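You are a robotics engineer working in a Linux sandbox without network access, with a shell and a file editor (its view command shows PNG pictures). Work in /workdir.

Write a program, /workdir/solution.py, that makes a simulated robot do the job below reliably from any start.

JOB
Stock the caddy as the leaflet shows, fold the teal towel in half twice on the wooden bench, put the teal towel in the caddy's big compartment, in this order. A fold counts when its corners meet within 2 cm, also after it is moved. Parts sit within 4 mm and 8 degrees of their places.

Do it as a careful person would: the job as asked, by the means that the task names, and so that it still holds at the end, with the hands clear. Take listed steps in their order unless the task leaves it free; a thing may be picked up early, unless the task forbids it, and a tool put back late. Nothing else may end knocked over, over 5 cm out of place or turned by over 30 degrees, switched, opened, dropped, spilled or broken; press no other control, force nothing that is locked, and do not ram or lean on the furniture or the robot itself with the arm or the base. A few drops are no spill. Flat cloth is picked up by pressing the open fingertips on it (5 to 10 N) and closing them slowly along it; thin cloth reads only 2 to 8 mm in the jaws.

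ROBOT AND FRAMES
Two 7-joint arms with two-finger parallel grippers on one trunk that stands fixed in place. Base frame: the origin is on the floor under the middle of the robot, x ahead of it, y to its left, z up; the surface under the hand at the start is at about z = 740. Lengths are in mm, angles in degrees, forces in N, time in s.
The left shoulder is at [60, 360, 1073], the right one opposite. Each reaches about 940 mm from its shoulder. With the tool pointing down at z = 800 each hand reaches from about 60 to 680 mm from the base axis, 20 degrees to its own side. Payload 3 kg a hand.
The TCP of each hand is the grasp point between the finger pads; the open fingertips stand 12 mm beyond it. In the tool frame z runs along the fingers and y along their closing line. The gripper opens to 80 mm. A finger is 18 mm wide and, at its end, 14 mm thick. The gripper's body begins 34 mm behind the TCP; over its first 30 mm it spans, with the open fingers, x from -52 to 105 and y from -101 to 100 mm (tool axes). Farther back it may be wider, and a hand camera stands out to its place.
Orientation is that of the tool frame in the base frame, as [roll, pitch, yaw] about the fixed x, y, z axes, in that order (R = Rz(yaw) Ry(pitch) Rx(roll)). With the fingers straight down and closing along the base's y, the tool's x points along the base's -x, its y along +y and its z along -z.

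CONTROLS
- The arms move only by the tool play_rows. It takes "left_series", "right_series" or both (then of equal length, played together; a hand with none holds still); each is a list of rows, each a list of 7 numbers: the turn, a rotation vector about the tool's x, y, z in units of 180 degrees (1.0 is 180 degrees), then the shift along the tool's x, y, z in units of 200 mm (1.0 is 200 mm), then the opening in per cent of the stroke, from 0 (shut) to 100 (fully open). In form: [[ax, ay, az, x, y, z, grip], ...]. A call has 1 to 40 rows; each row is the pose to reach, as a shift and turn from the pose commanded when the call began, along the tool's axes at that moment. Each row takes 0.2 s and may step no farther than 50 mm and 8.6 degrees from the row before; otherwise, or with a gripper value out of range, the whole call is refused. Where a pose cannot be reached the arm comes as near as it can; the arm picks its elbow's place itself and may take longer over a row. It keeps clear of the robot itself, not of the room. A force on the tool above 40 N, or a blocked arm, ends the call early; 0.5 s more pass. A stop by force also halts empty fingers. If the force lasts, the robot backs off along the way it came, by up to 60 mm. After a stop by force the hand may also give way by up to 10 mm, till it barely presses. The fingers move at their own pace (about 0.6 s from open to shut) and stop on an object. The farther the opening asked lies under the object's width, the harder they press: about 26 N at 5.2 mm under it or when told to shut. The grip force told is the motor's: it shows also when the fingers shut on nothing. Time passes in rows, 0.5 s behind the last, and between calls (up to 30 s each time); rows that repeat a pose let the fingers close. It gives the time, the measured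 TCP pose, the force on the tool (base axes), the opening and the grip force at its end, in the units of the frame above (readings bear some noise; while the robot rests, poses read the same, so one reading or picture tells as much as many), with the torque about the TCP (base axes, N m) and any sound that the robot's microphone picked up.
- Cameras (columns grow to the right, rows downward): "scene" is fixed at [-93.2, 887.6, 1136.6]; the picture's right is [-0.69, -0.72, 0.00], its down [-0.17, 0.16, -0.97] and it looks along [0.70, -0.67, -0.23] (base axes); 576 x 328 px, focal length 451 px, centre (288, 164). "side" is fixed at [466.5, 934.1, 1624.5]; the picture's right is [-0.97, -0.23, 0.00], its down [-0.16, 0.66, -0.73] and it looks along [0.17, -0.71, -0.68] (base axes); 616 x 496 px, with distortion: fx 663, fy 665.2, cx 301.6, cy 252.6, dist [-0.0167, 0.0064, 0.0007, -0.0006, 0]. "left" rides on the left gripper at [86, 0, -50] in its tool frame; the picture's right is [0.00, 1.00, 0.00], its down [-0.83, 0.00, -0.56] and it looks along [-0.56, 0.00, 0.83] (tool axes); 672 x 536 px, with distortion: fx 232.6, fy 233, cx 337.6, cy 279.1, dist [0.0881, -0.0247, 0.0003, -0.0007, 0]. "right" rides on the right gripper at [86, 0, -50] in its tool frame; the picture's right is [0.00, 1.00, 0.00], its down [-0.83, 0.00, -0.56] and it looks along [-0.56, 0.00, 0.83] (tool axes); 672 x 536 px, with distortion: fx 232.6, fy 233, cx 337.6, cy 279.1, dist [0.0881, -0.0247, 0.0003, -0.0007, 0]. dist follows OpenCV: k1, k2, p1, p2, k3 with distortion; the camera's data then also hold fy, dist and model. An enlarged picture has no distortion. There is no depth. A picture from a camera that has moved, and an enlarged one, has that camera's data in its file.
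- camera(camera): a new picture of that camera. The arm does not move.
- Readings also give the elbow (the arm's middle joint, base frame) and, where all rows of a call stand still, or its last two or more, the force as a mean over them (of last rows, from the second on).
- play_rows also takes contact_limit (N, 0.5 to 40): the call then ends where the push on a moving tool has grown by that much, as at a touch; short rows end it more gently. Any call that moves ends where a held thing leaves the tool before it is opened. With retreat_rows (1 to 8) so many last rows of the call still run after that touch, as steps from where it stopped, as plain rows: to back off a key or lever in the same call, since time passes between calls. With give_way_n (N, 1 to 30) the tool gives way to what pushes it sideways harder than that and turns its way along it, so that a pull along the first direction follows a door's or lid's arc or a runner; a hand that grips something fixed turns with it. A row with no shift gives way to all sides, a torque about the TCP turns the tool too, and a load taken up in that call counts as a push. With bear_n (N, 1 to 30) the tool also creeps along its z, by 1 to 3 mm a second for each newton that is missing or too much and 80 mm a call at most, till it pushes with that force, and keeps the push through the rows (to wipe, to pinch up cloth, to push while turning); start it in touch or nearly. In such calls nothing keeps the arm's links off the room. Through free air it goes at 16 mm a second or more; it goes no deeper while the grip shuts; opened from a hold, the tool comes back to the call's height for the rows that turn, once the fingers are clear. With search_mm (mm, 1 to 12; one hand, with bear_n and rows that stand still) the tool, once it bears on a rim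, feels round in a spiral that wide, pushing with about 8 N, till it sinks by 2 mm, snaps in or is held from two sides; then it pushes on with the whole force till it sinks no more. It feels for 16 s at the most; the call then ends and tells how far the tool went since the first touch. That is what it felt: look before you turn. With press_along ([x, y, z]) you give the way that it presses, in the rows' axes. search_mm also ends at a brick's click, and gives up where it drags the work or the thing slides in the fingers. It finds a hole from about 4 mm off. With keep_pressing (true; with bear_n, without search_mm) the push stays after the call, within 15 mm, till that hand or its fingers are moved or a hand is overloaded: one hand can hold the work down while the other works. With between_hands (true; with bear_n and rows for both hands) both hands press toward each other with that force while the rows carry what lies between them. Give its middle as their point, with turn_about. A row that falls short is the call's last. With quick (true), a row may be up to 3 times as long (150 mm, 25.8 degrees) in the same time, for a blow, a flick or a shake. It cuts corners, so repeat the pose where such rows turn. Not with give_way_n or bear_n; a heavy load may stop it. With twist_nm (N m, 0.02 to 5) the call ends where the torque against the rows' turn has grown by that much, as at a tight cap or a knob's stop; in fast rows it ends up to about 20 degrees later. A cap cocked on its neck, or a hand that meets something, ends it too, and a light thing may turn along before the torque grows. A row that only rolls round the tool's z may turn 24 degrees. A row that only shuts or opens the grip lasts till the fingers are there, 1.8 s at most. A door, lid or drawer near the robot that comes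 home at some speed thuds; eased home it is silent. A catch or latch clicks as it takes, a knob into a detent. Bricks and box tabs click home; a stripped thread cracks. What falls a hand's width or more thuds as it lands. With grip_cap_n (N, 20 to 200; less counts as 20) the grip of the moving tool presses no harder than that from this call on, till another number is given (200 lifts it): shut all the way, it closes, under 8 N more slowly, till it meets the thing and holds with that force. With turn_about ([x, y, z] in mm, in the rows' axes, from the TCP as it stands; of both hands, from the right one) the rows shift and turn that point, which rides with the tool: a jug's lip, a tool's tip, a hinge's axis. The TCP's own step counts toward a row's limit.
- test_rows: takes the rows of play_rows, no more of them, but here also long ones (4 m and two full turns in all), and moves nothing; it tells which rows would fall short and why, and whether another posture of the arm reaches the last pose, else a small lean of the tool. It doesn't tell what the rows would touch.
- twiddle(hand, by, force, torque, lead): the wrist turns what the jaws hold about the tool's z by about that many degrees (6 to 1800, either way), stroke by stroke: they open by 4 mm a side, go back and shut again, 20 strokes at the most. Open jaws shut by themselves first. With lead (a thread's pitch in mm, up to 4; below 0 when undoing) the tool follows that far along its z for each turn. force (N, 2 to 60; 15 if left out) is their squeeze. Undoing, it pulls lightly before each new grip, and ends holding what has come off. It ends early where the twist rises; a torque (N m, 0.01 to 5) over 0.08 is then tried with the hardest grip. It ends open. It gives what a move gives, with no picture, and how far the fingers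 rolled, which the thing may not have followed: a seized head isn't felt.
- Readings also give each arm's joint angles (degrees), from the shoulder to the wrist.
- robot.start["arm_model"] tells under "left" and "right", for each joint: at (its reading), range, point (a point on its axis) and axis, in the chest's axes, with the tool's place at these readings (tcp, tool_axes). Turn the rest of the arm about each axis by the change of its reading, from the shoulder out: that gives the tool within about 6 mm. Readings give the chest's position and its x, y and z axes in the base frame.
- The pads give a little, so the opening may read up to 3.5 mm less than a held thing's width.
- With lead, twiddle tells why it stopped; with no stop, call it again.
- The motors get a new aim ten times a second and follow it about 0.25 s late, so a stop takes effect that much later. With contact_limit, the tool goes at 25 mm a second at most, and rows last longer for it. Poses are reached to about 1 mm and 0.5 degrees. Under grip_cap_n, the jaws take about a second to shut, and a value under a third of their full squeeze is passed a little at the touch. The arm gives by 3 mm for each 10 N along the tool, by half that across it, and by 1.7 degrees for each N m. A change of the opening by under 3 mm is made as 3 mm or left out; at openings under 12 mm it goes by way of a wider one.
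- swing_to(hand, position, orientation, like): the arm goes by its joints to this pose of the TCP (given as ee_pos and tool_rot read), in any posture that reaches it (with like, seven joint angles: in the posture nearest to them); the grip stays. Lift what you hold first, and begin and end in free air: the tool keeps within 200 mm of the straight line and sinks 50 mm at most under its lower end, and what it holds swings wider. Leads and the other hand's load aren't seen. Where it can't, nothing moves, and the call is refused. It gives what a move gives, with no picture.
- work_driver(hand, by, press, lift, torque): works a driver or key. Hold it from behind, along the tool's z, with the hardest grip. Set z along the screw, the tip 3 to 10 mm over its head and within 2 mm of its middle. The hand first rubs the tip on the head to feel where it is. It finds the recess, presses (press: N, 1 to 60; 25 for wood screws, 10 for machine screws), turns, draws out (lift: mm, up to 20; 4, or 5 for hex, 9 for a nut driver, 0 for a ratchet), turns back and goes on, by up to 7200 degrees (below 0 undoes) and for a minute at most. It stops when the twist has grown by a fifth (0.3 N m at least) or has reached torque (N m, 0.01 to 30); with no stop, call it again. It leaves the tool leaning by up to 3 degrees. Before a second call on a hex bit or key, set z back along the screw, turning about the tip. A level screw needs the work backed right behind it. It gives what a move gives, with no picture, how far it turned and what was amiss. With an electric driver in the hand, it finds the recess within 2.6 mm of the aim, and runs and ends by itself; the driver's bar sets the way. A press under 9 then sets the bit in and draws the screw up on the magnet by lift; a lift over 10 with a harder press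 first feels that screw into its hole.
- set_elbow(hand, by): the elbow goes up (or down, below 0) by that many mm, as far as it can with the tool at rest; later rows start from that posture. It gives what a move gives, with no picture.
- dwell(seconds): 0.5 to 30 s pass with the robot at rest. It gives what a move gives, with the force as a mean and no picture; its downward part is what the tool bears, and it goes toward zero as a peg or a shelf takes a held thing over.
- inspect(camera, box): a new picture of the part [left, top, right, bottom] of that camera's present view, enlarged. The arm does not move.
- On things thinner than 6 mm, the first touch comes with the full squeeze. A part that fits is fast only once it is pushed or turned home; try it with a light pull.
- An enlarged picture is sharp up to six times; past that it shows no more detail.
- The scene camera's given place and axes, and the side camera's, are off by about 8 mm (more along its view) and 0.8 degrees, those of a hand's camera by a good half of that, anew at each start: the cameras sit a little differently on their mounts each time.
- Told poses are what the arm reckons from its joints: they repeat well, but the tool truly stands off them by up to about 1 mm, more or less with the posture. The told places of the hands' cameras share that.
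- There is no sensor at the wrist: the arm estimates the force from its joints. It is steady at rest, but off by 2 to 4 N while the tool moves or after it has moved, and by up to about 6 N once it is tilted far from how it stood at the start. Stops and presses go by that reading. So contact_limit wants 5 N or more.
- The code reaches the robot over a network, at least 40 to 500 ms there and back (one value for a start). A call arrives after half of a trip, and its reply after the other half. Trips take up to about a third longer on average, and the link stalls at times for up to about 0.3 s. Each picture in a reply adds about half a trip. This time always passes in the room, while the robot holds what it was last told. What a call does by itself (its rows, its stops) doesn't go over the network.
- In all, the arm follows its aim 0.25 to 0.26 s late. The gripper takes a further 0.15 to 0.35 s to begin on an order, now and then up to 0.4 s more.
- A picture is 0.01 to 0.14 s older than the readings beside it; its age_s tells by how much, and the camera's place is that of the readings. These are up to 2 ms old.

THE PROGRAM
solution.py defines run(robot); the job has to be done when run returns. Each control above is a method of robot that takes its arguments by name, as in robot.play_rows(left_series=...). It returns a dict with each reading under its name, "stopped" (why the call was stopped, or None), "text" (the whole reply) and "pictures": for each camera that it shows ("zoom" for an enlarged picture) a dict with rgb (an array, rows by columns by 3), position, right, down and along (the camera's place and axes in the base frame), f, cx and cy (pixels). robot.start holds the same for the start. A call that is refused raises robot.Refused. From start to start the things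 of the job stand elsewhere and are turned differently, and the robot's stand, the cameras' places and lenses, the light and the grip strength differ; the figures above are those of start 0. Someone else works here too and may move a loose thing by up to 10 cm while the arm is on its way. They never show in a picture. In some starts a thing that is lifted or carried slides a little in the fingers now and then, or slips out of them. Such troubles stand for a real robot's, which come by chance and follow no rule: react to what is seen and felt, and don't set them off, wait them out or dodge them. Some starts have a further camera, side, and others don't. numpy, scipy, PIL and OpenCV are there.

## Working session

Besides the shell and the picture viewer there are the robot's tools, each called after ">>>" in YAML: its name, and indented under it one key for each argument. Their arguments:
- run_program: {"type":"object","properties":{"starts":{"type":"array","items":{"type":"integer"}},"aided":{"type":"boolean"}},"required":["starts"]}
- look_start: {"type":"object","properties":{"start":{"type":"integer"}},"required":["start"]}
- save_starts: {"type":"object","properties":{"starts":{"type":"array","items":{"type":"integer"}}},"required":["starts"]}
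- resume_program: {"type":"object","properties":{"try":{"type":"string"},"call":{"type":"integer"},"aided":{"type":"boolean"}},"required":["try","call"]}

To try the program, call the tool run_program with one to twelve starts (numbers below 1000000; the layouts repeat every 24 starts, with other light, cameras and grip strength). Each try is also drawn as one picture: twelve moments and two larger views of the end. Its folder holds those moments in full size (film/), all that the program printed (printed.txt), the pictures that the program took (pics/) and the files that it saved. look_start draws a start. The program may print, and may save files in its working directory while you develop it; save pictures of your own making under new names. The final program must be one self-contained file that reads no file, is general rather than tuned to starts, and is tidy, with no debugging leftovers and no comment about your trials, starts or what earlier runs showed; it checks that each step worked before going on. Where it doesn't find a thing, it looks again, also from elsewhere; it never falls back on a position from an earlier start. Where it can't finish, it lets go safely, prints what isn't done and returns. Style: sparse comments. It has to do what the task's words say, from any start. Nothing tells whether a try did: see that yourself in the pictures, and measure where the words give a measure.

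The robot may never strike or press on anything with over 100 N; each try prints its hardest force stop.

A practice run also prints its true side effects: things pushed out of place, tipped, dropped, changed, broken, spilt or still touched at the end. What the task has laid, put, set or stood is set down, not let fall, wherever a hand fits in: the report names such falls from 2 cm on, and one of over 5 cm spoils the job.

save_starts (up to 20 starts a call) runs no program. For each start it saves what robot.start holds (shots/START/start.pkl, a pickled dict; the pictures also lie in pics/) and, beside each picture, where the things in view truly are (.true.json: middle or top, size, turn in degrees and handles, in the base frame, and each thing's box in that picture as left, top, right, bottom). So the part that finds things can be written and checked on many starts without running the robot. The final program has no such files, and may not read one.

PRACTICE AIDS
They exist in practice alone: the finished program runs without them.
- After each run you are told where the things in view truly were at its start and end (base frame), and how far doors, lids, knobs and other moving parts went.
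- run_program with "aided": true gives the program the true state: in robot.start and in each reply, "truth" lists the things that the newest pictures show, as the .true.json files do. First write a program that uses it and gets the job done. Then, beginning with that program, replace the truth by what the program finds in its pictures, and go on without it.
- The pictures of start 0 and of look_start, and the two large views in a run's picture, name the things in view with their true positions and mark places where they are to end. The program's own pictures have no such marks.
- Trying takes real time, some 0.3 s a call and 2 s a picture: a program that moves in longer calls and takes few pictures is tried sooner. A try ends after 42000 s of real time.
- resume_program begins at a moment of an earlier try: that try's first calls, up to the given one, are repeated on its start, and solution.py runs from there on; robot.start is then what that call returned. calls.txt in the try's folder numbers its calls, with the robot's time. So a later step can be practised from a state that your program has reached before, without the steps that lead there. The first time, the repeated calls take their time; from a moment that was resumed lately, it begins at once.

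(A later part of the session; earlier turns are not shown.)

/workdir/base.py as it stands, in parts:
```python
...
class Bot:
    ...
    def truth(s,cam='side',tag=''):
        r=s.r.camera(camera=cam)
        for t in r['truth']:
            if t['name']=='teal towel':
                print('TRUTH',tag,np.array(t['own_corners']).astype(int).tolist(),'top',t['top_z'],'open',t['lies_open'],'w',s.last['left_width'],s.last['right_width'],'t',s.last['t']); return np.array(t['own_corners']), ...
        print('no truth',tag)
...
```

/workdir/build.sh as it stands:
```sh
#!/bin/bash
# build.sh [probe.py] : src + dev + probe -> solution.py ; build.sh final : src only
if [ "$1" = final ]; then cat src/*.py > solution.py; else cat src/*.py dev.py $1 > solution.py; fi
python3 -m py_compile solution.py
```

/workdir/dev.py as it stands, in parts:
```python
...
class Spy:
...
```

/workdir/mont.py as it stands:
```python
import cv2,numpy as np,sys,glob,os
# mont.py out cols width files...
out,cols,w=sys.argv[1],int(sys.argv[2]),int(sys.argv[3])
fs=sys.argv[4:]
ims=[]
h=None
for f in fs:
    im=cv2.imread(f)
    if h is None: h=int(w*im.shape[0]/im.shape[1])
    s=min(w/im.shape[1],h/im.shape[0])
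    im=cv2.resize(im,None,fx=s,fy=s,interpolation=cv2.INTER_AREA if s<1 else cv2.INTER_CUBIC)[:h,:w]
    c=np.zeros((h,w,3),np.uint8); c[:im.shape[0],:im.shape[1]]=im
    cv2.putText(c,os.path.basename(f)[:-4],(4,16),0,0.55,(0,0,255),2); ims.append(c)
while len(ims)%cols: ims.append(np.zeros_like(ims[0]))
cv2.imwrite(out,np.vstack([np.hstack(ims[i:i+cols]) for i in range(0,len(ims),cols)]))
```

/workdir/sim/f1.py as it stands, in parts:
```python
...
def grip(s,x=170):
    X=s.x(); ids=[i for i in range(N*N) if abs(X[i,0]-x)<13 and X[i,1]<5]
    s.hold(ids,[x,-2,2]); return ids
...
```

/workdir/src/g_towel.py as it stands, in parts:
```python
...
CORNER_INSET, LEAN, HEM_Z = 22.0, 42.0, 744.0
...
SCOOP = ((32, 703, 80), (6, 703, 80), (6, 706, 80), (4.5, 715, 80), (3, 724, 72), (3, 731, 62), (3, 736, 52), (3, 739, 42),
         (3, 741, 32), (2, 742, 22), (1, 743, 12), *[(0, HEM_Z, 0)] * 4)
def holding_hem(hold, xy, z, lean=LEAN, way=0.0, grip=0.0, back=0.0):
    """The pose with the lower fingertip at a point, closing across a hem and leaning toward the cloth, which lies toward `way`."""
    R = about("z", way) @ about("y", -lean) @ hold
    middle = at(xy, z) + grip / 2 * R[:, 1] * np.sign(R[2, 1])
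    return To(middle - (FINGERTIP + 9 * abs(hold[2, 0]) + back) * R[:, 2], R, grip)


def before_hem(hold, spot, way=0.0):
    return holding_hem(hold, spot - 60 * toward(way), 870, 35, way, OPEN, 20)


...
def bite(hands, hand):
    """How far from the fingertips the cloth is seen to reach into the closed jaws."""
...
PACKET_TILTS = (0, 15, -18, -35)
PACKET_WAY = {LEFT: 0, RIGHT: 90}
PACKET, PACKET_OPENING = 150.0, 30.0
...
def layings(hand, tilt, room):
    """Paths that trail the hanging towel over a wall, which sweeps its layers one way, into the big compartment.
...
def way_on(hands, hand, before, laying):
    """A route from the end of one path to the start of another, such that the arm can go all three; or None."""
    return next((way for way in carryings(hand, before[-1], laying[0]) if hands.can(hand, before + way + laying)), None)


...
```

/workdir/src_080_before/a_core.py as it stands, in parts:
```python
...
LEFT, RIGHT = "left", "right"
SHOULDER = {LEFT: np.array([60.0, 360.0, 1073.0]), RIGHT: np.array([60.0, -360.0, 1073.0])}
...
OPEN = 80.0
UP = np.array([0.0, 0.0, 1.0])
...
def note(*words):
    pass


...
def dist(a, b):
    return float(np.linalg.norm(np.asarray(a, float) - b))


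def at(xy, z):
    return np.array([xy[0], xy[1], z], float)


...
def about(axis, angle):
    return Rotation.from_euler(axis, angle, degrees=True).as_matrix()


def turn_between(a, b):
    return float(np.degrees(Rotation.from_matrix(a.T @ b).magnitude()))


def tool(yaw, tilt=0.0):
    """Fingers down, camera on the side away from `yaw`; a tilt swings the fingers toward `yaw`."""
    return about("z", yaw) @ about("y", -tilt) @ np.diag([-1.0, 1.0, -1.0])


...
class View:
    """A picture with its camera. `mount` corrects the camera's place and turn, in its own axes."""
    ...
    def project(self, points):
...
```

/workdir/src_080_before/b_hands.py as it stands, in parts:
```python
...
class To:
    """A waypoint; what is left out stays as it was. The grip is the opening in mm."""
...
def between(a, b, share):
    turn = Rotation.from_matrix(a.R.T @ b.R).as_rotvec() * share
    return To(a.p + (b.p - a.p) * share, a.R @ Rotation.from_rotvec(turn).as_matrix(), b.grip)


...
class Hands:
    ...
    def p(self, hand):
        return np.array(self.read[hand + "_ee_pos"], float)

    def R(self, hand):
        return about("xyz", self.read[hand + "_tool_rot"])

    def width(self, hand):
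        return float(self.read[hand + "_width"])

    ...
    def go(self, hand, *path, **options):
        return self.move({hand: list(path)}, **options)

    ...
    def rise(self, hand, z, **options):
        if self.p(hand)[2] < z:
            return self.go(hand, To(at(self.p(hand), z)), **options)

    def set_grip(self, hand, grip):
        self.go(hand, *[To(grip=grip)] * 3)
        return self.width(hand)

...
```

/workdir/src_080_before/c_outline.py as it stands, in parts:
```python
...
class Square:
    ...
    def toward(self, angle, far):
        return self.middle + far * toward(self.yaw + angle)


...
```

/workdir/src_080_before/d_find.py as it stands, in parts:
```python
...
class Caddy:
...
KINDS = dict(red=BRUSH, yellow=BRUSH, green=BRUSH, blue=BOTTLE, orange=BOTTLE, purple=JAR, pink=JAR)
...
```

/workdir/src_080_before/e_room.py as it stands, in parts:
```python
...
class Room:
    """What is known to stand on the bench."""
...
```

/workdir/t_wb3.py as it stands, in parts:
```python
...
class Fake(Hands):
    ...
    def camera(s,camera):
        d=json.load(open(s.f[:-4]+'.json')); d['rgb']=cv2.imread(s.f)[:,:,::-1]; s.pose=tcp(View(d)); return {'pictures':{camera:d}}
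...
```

View /workdir/m.png

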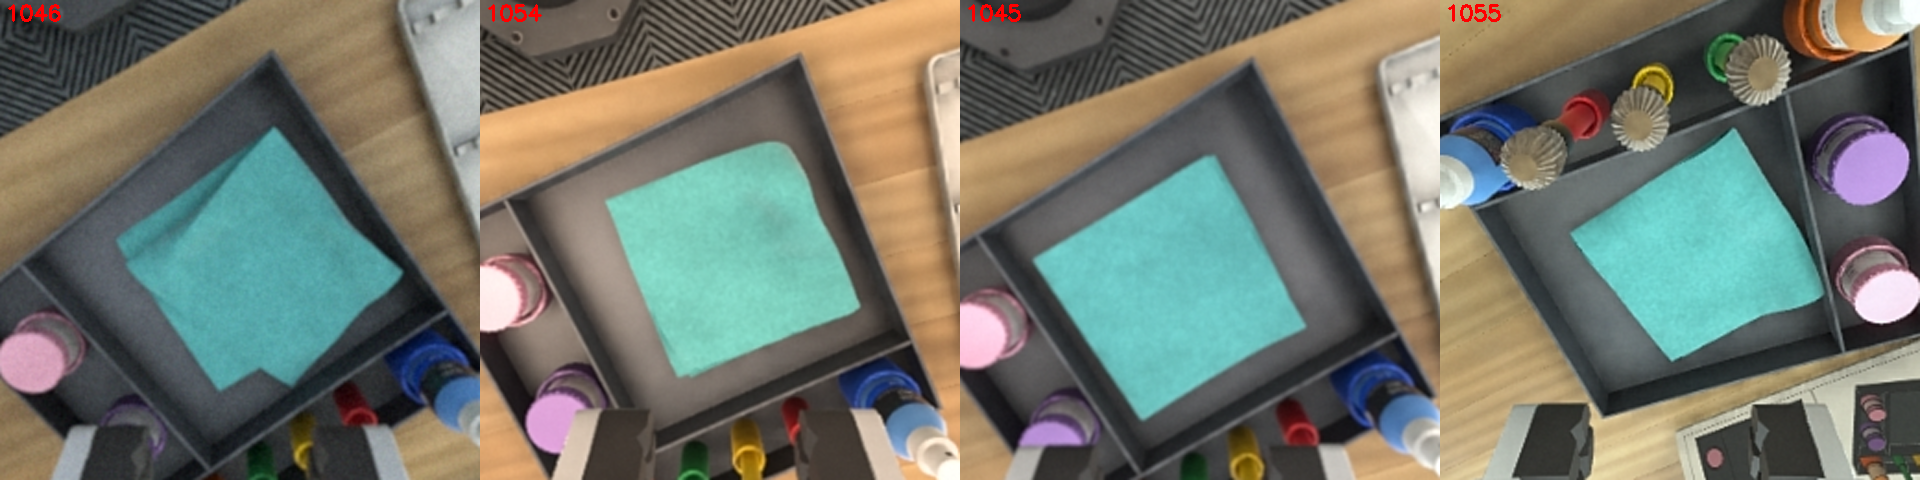

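```bash
cd /workdir && cat > q32.py <<'E'
SHIFT = 0
def run(robot):
    global DEV_TOWEL
    DEV_TOWEL = False
    robot = Spy(robot); hands = Hands(robot); hand, way = RIGHT, 90; hands.grip[hand] = 0.0
    room = Room(np.array([525., -565.]), Caddy((719, 18), -79)); room.stocked = list(KINDS)
    Rh = about("y", LEAN) @ about("z", -way) @ hands.R(hand)
    tilt = min(PACKET_TILTS, key=lambda t: turn_between(tool(-90, t), Rh)); hold = tool(-90, tilt)
    spot = hands.p(hand)[:2] - holding_hem(hold, (0, 0), HEM_Z, LEAN, way).p[:2]
    A = about("z", room.caddy.yaw)
    def see(tag):
        robot.camera(camera=hand)
        C = np.array(robot.truth["teal towel"]["own_corners"])
        note(tag, (hands.p(hand) - at(room.caddy.xy, 0)) @ A, "|", (C - at(room.caddy.xy, 0)) @ A, max(dist(a, b) for a in C for b in C))
        robot.inspect(camera="scene", box=BOX)
    note("tilt", tilt, spot)
    lifting = [holding_hem(hold, spot + far * toward(way), z, lean, way) for far, z, lean in ((25, 790, 32), (60, 860, 20), (65, 910, 15))]
    for score, laying in layings(hand, tilt, room):
        carrying = way_on(hands, hand, lifting, laying)
        if carrying: break
    note(score, [(w.p - at(room.caddy.xy, 0)) @ A for w in laying], laying[0].R[2, 1], laying[-1].R[2, 1])
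    uv = View(robot.camera(camera="scene")["pictures"]["scene"]).project(at(room.caddy.xy + (0, -60), 800))
    BOX = [int(uv[0] - 70), int(uv[1] - 50), int(uv[0] + 70), int(uv[1] + 40)]
    see("held")
    hands.go(hand, *lifting, step=20); see("lifted")
    hands.go(hand, *carrying[:-1], step=25, turn=5); see("carried")
    hands.go(hand, *laying[:-4], step=20, turn=5); see("hangs")
    for w in laying[-4:-1]:
        now = hands.now(hand)
        for k in (0.5, 1):
            hands.go(hand, between(now, w, k), step=10); see("lay")
    hands.set_grip(hand, PACKET_OPENING)
    hands.go(hand, To(laying[-1].p), To(laying[-1].p + 40 * UP), step=8); hands.rise(hand, 950); see("end")
E
./build.sh q32.py
```

```text
(no output)
```

>>> resume_program:
  try: "081_start1046"
  call: 298
  aided: true

```text
start 1046: the program ran to its end; ended at 567 s after 37 calls; force stops 0; side effects: none; picture: runs/082_start1046/film.png
truly, at the start (base frame, mm): grey caddy middle [720.0, 16.0, 762.0], turned -79.0 degrees; green brush middle [652.0, 325.0, 758.0], turned -90.0 degrees; red brush middle [652.0, 285.0, 758.0], turned -90.0 degrees; yellow brush middle [652.0, 245.0, 758.0], turned -90.0 degrees; orange bottle middle [887.0, 391.0, 801.0], turned 49.0 degrees; blue bottle middle [858.0, 251.0, 805.0], turned -90.0 degrees; purple jar middle [784.0, 249.0, 768.0], turned -90.0 degrees; pink jar middle [784.0, 321.0, 768.0], turned -90.0 degrees; teal towel middle [744.0, -402.0, 759.0], its own corners [[762.0, -409.0, 741.0], [774.0, -503.0, 741.0], [735.0, -454.0, 781.0], [688.0, -275.0, 741.0]], 31% lying open; wooden bench top [930.0, 50.0, 740.0], turned -90.0 degrees; caddy's big compartment top [686.0, 45.0, 744.0], turned -79.0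 degrees; white drying tray middle [730.0, 285.0, 749.0], turned -90.0 degrees
truly, at the end (base frame, mm): grey caddy middle [719.0, 18.0, 762.0], turned -79.0 degrees; green brush middle [832.0, -6.0, 821.0], turned -125.0 degrees; red brush middle [815.0, 83.0, 821.0], turned -104.0 degrees; yellow brush middle [823.0, 39.0, 821.0], turned -130.0 degrees; orange bottle middle [843.0, -69.0, 805.0], turned -62.0 degrees; blue bottle middle [803.0, 145.0, 805.0], turned -98.0 degrees; purple jar middle [759.0, -84.0, 768.0], turned -59.0 degrees; pink jar middle [665.0, -102.0, 768.0], turned -99.0 degrees; teal towel middle [688.0, 60.0, 748.0], its own corners [[762.0, -8.0, 746.0], [762.0, -1.0, 745.0], [788.0, 42.0, 745.0], [761.0, -9.0, 751.0]], 30% lying open; wooden bench top [930.0, 50.0, 740.0], turned -90.0 degrees; caddy's big compartment top [685.0, 47.0, 744.0], turned -79.0 degrees; white drying tray middle [730.0, 284.0, 749.0], turned -90.0 degrees; caddy leaflet middle [1061.0, -2.0, 873.0], turned -81.0 degrees
```

```bash
cd /workdir && cp final_b.py solution.py; cat runs/082_start1046/log.txt; python3 mont.py m.png 4 480 $(ls runs/082_start1046/pics/*zoom*.png)
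```

```text
  0 528.6 tilt -18 [630,-569]
  1 528.6 9.8 [[175,-26,929],[175,-26,891],[56,-26,883],[-19,-26,839],[-86,-26,781],[-104,-26,793]] 0.3 0.3
  3 528.6 held [569,-197,759] | [[429,-244,742],[429,-242,741],[451,-257,745],[432,-245,746]] 27.2
  6 533.3 lifted [499,-185,919] | [[495,-245,777],[499,-244,778],[491,-274,823],[485,-247,781]] 54.7
 10 545.8 carried [175,-26,1085] | [[174,26,940],[167,22,941],[153,59,991],[184,30,943]] 64.1
 13 548.8 hangs [176,-26,892] | [[172,25,746],[166,20,747],[152,58,798],[183,29,749]] 65.3
 16 551.0 lay [116,-26,887] | [[159,38,752],[155,39,757],[112,62,790],[164,36,755]] 67.7
 19 553.4 lay [56,-25,883] | [[142,39,790],[134,41,790],[88,74,799],[143,38,796]] 65.6
 22 555.5 lay [18,-26,862] | [[47,44,746],[39,41,745],[-5,59,769],[48,44,748]] 59.1
 25 557.5 lay [-19,-26,839] | [[49,43,746],[41,44,745],[-5,70,750],[50,43,750]] 61.1
 28 559.5 lay [-53,-25,811] | [[48,43,746],[40,44,745],[-2,75,745],[49,42,751]] 60.5
 31 561.6 lay [-86,-26,781] | [[34,37,746],[26,39,745],[-12,73,745],[35,37,751]] 59.3
 36 567.0 end [-104,-26,950] | [[34,37,746],[27,39,745],[-10,72,745],[35,36,751]] 58.0
```

View /workdir/m.png

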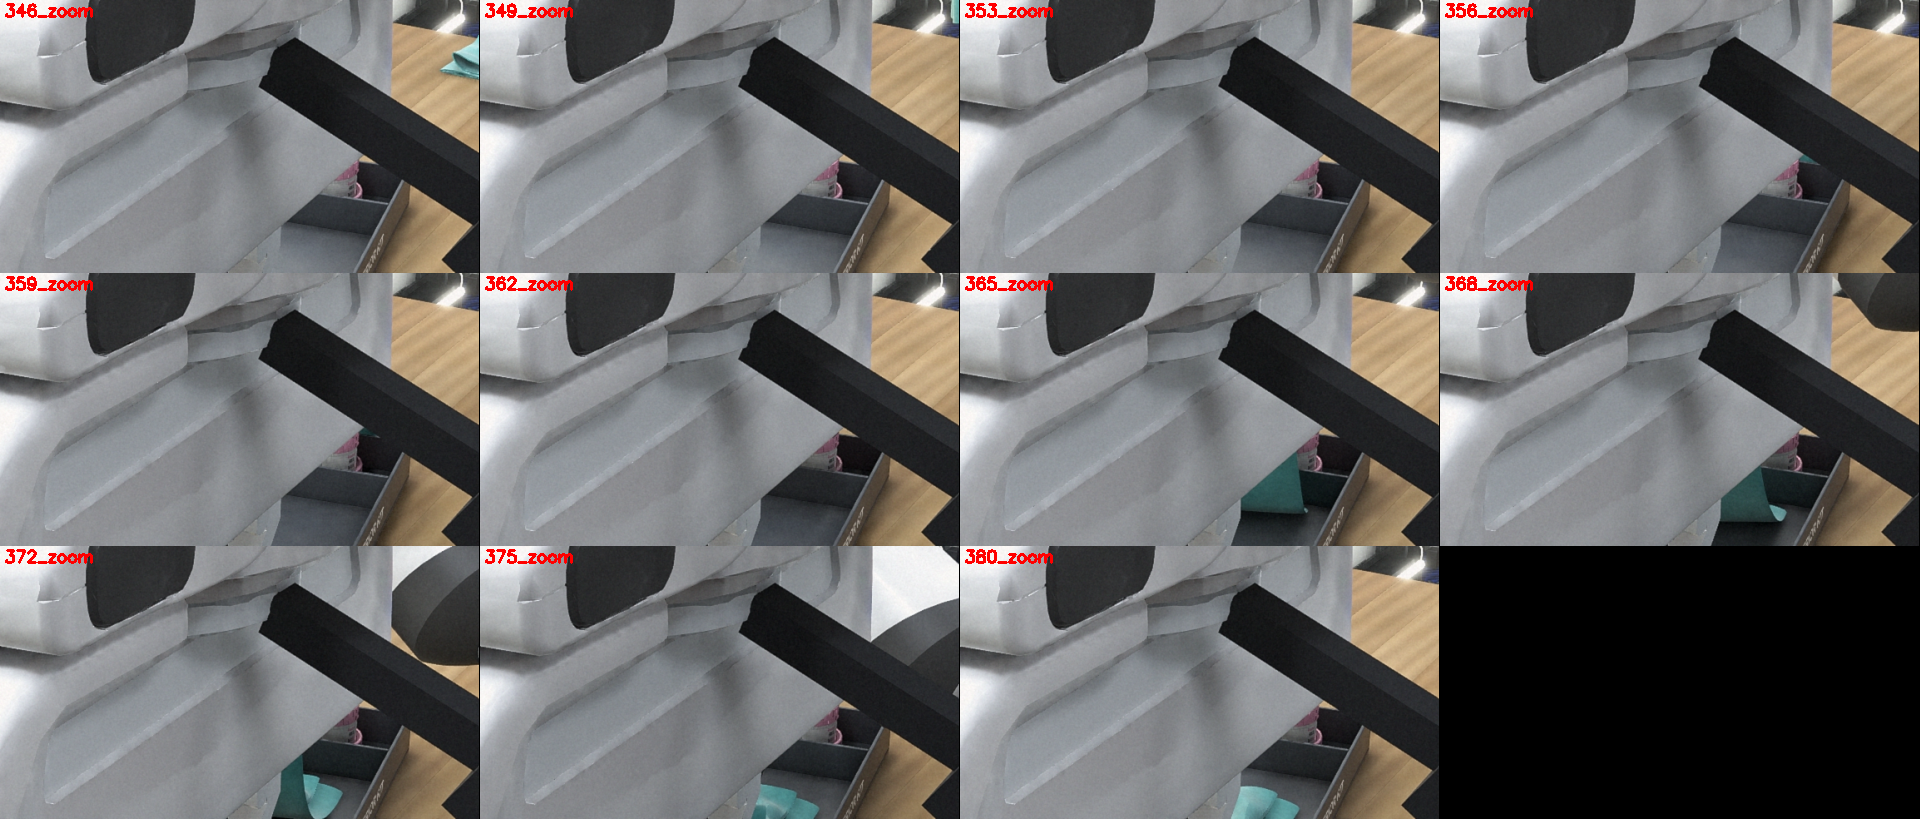

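```bash
cd /workdir && python3 - <<'E'
import cv2,glob,numpy as np
def crop(f,box,t):
    im=cv2.imread(f)[box[1]:box[3],box[0]:box[2]]; im=cv2.resize(im,(480,480),interpolation=cv2.INTER_CUBIC); cv2.putText(im,t,(5,20),0,.7,(0,0,255),2); return im
r='runs/081_start1046/pics/'
a=[crop(r+'333_right.png',(130,80,330,280),'1046 survey'),crop(r+'338_right.png',(200,170,400,370),'before'),crop(r+'341_right.png',(230,160,470,400),'held'),crop(r+'346_right.png',(170,160,410,400),'hangs')]
f=sorted(glob.glob('runs/081_start1054/pics/*_right.png'))[-5:]
b=[crop(f[0],(130,80,330,280),'1054 survey'),crop(f[2],(200,170,400,370),'before'),crop(f[3],(230,160,470,400),'held'),crop(f[4],(170,160,410,400),'hangs')]
cv2.imwrite('m.png',np.vstack([np.hstack(a),np.hstack(b)]))
E
cat > q33.py <<'E'
SHIFTS = 0
def run(robot):
    global DEV_TOWEL
    DEV_TOWEL = False
    robot = Spy(robot); hands = Hands(robot); hand, way = RIGHT, 90
    hold = tool(-90, -18)
    def see(tag, pic=False):
        robot.camera(camera=hand)
        C = np.array(robot.truth["teal towel"]["own_corners"])
        note(tag, hands.p(hand), hands.width(hand), "|", C, max(dist(a, b) for a in C for b in C))
    spot = hands.p(hand)[:2] - before_hem(hold, np.zeros(2), way).p[:2] + SHIFTS * toward(way + 90)
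    note(spot); see("before")
    P = lambda *steps: [holding_hem(hold, spot - off * toward(way), z, LEAN, way, grip) for off, z, grip in steps]
    hands.go(hand, *P((50, 740, OPEN)))
    for part in (SCOOP[:2], SCOOP[2:5], SCOOP[5:8], SCOOP[8:10], SCOOP[10:]):
        hands.go(hand, *P(*part), step=14); see("scoop")
    lifting = [holding_hem(hold, spot + far * toward(way), z, lean, way) for far, z, lean in ((25, 790, 32), (60, 860, 20), (65, 910, 15))]
    hands.go(hand, *lifting, step=20); see("lifted")
E
./build.sh q33.py
```

```text
(no output)
```

View /workdir/m.png

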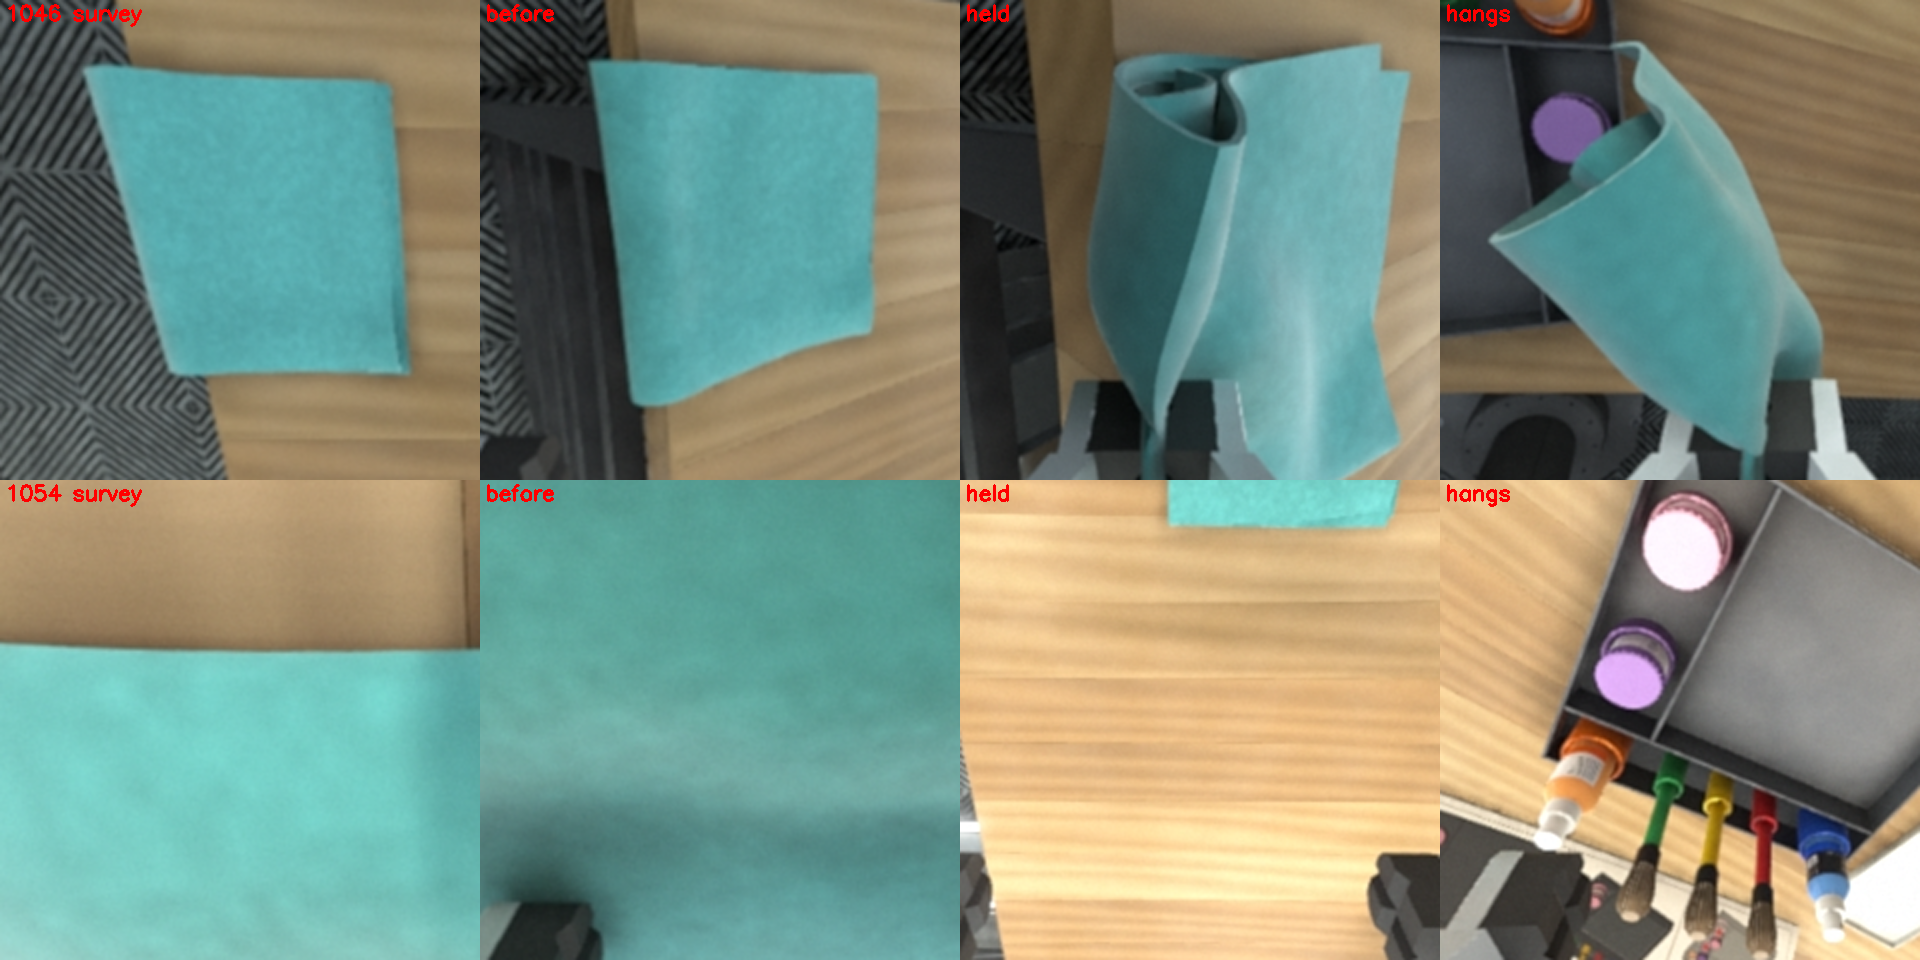

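>>> resume_program:
  try: "081_start1046"
  call: 295
  aided: true

```text
start 1046: the program ran to its end; ended at 536 s after 14 calls; force stops 0; side effects: kit towel is still touched; picture: runs/083_start1046/film.png
truly, at the start (base frame, mm): grey caddy middle [720.0, 16.0, 762.0], turned -79.0 degrees; green brush middle [652.0, 325.0, 758.0], turned -90.0 degrees; red brush middle [652.0, 285.0, 758.0], turned -90.0 degrees; yellow brush middle [652.0, 245.0, 758.0], turned -90.0 degrees; orange bottle middle [887.0, 391.0, 801.0], turned 49.0 degrees; blue bottle middle [858.0, 251.0, 805.0], turned -90.0 degrees; purple jar middle [784.0, 249.0, 768.0], turned -90.0 degrees; pink jar middle [784.0, 321.0, 768.0], turned -90.0 degrees; teal towel middle [744.0, -402.0, 759.0], its own corners [[762.0, -409.0, 741.0], [774.0, -503.0, 741.0], [735.0, -454.0, 781.0], [688.0, -275.0, 741.0]], 31% lying open; wooden bench top [930.0, 50.0, 740.0], turned -90.0 degrees; caddy's big compartment top [686.0, 45.0, 744.0], turned -79.0 degrees; white drying tray middle [730.0, 285.0, 749.0], turned -90.0 degrees
truly, at the end (base frame, mm): grey caddy middle [719.0, 18.0, 762.0], turned -79.0 degrees; green brush middle [832.0, -6.0, 821.0], turned -125.0 degrees; red brush middle [815.0, 83.0, 821.0], turned -104.0 degrees; yellow brush middle [823.0, 39.0, 821.0], turned -130.0 degrees; orange bottle middle [843.0, -69.0, 805.0], turned -62.0 degrees; blue bottle middle [803.0, 145.0, 805.0], turned -98.0 degrees; purple jar middle [759.0, -84.0, 768.0], turned -59.0 degrees; pink jar middle [665.0, -102.0, 768.0], turned -99.0 degrees; teal towel middle [629.0, -501.0, 858.0], its own corners [[579.0, -501.0, 775.0], [584.0, -508.0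, 774.0], [551.0, -516.0, 815.0], [574.0, -492.0, 781.0]], 9% lying open; wooden bench top [930.0, 50.0, 740.0], turned -90.0 degrees; caddy's big compartment top [685.0, 47.0, 744.0], turned -79.0 degrees
```

```bash
cd /workdir && cat runs/083_start1046/log.txt; python3 mont.py m.png 4 480 $(ls runs/083_start1046/pics/*_right.png | tail -7); sed -i 's/^SHIFTS = 0/SHIFTS = -7/' q33.py; ./build.sh q33.py
```

```text
  0 522.5 [627,-568]
  1 522.5 before [638,-614,916] 79.7 | [[560,-442,742],[562,-441,741],[560,-449,745],[561,-445,744]] 9.2
  4 526.0 scoop [632,-554,740] 79.7 | [[560,-442,742],[562,-441,741],[560,-449,745],[561,-445,744]] 9.2
  6 528.0 scoop [632,-554,759] 71.8 | [[560,-442,742],[562,-441,741],[560,-449,745],[561,-445,744]] 9.2
  8 529.4 scoop [632,-565,763] 42.0 | [[560,-442,742],[562,-441,741],[560,-449,745],[561,-445,744]] 9.2
 10 530.6 scoop [632,-572,761] 22.1 | [[560,-443,742],[562,-441,741],[560,-449,745],[561,-445,744]] 9.2
 12 532.5 scoop [633,-577,758] 4.3 | [[563,-449,742],[564,-448,741],[553,-470,745],[563,-452,746]] 24.9
 14 535.5 lifted [630,-508,919] 3.8 | [[578,-499,776],[582,-504,774],[551,-515,815],[573,-489,781]] 52.6
```

View /workdir/m.png

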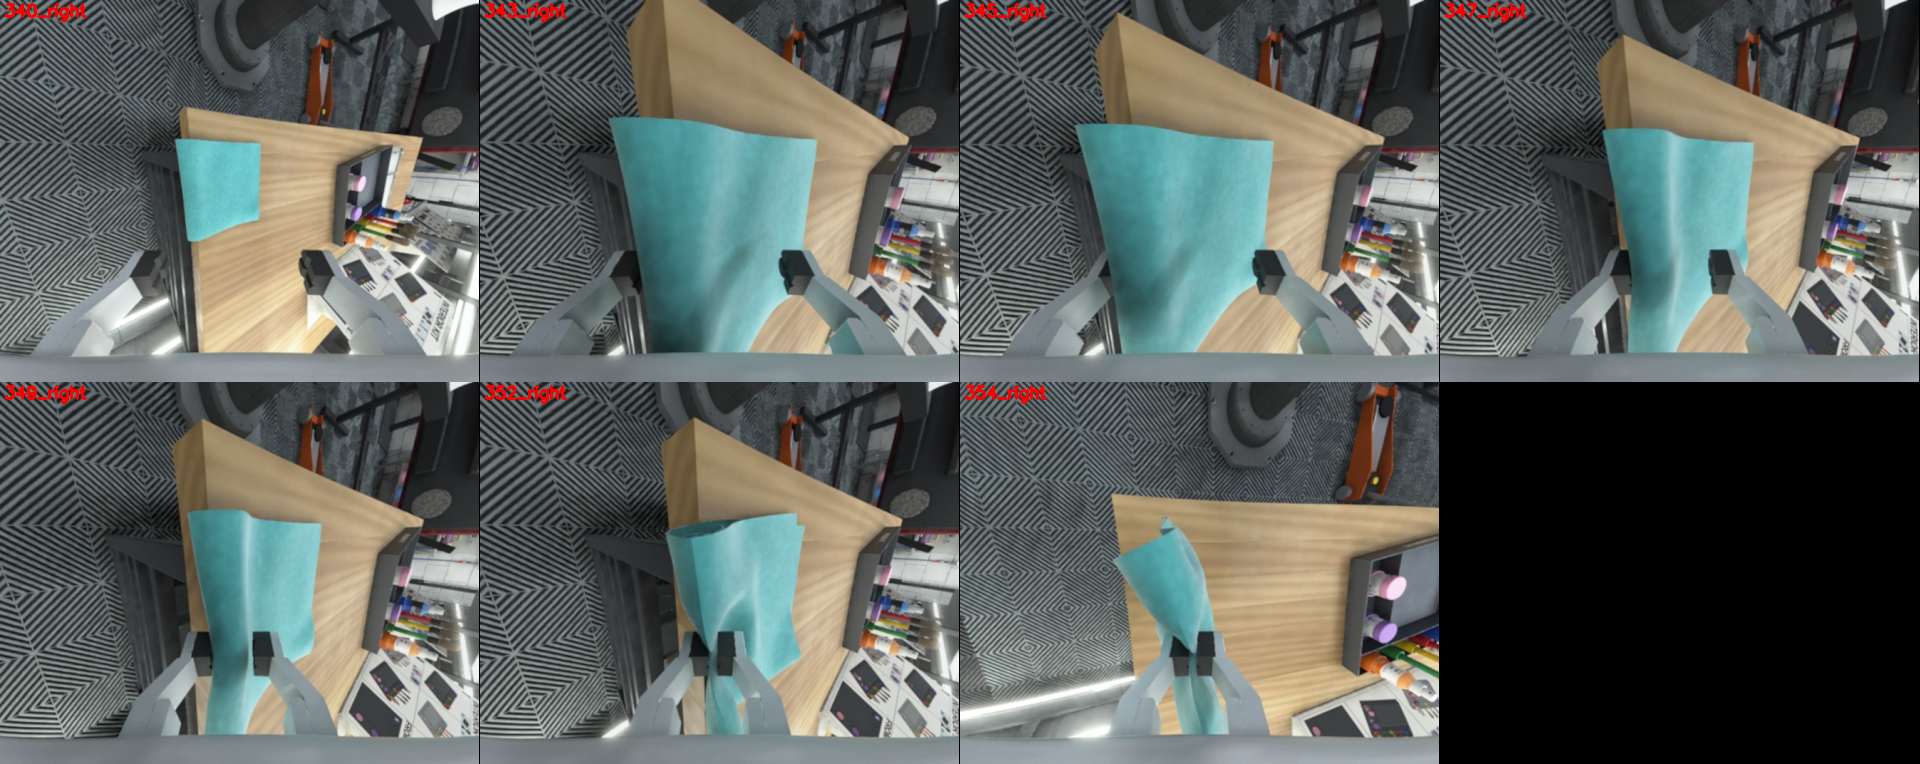

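>>> resume_program:
  try: "081_start1046"
  call: 295
  aided: true

```text
start 1046: the program ran to its end; ended at 536 s after 14 calls; force stops 0; side effects: kit towel is still touched; picture: runs/084_start1046/film.png
truly, at the start (base frame, mm): grey caddy middle [720.0, 16.0, 762.0], turned -79.0 degrees; green brush middle [652.0, 325.0, 758.0], turned -90.0 degrees; red brush middle [652.0, 285.0, 758.0], turned -90.0 degrees; yellow brush middle [652.0, 245.0, 758.0], turned -90.0 degrees; orange bottle middle [887.0, 391.0, 801.0], turned 49.0 degrees; blue bottle middle [858.0, 251.0, 805.0], turned -90.0 degrees; purple jar middle [784.0, 249.0, 768.0], turned -90.0 degrees; pink jar middle [784.0, 321.0, 768.0], turned -90.0 degrees; teal towel middle [744.0, -402.0, 759.0], its own corners [[762.0, -409.0, 741.0], [774.0, -503.0, 741.0], [735.0, -454.0, 781.0], [688.0, -275.0, 741.0]], 31% lying open; wooden bench top [930.0, 50.0, 740.0], turned -90.0 degrees; caddy's big compartment top [686.0, 45.0, 744.0], turned -79.0 degrees; white drying tray middle [730.0, 285.0, 749.0], turned -90.0 degrees
truly, at the end (base frame, mm): grey caddy middle [719.0, 18.0, 762.0], turned -79.0 degrees; green brush middle [832.0, -6.0, 821.0], turned -125.0 degrees; red brush middle [815.0, 83.0, 821.0], turned -104.0 degrees; yellow brush middle [823.0, 39.0, 821.0], turned -130.0 degrees; orange bottle middle [843.0, -69.0, 805.0], turned -62.0 degrees; blue bottle middle [803.0, 145.0, 805.0], turned -98.0 degrees; purple jar middle [759.0, -84.0, 768.0], turned -59.0 degrees; pink jar middle [665.0, -102.0, 768.0], turned -99.0 degrees; teal towel middle [632.0, -502.0, 856.0], its own corners [[584.0, -510.0, 774.0], [592.0, -523.0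, 771.0], [558.0, -528.0, 821.0], [577.0, -498.0, 780.0]], 9% lying open; caddy's big compartment top [685.0, 47.0, 744.0], turned -79.0 degrees
```

```bash
cd /workdir && cp final_b.py solution.py; cat runs/084_start1046/log.txt
```

```text
  0 522.5 [634,-568]
  1 522.5 before [638,-615,916] 79.7 | [[560,-442,742],[562,-441,741],[560,-449,745],[561,-445,744]] 9.2
  4 526.2 scoop [639,-554,741] 79.7 | [[560,-442,742],[562,-441,741],[560,-449,745],[561,-445,744]] 9.2
  6 528.2 scoop [639,-555,758] 71.8 | [[560,-442,742],[562,-441,741],[560,-449,745],[561,-445,744]] 9.2
  8 529.6 scoop [639,-564,763] 42.0 | [[560,-443,742],[562,-441,741],[560,-449,745],[561,-445,744]] 9.2
 10 530.8 scoop [639,-573,760] 22.1 | [[560,-442,742],[562,-441,741],[560,-449,745],[561,-445,744]] 9.2
 12 532.8 scoop [640,-577,758] 4.3 | [[562,-448,742],[564,-446,741],[548,-484,744],[563,-451,747]] 41.3
 14 535.8 lifted [638,-506,919] 3.8 | [[585,-511,774],[588,-517,772],[561,-530,821],[578,-500,779]] 57.4
```

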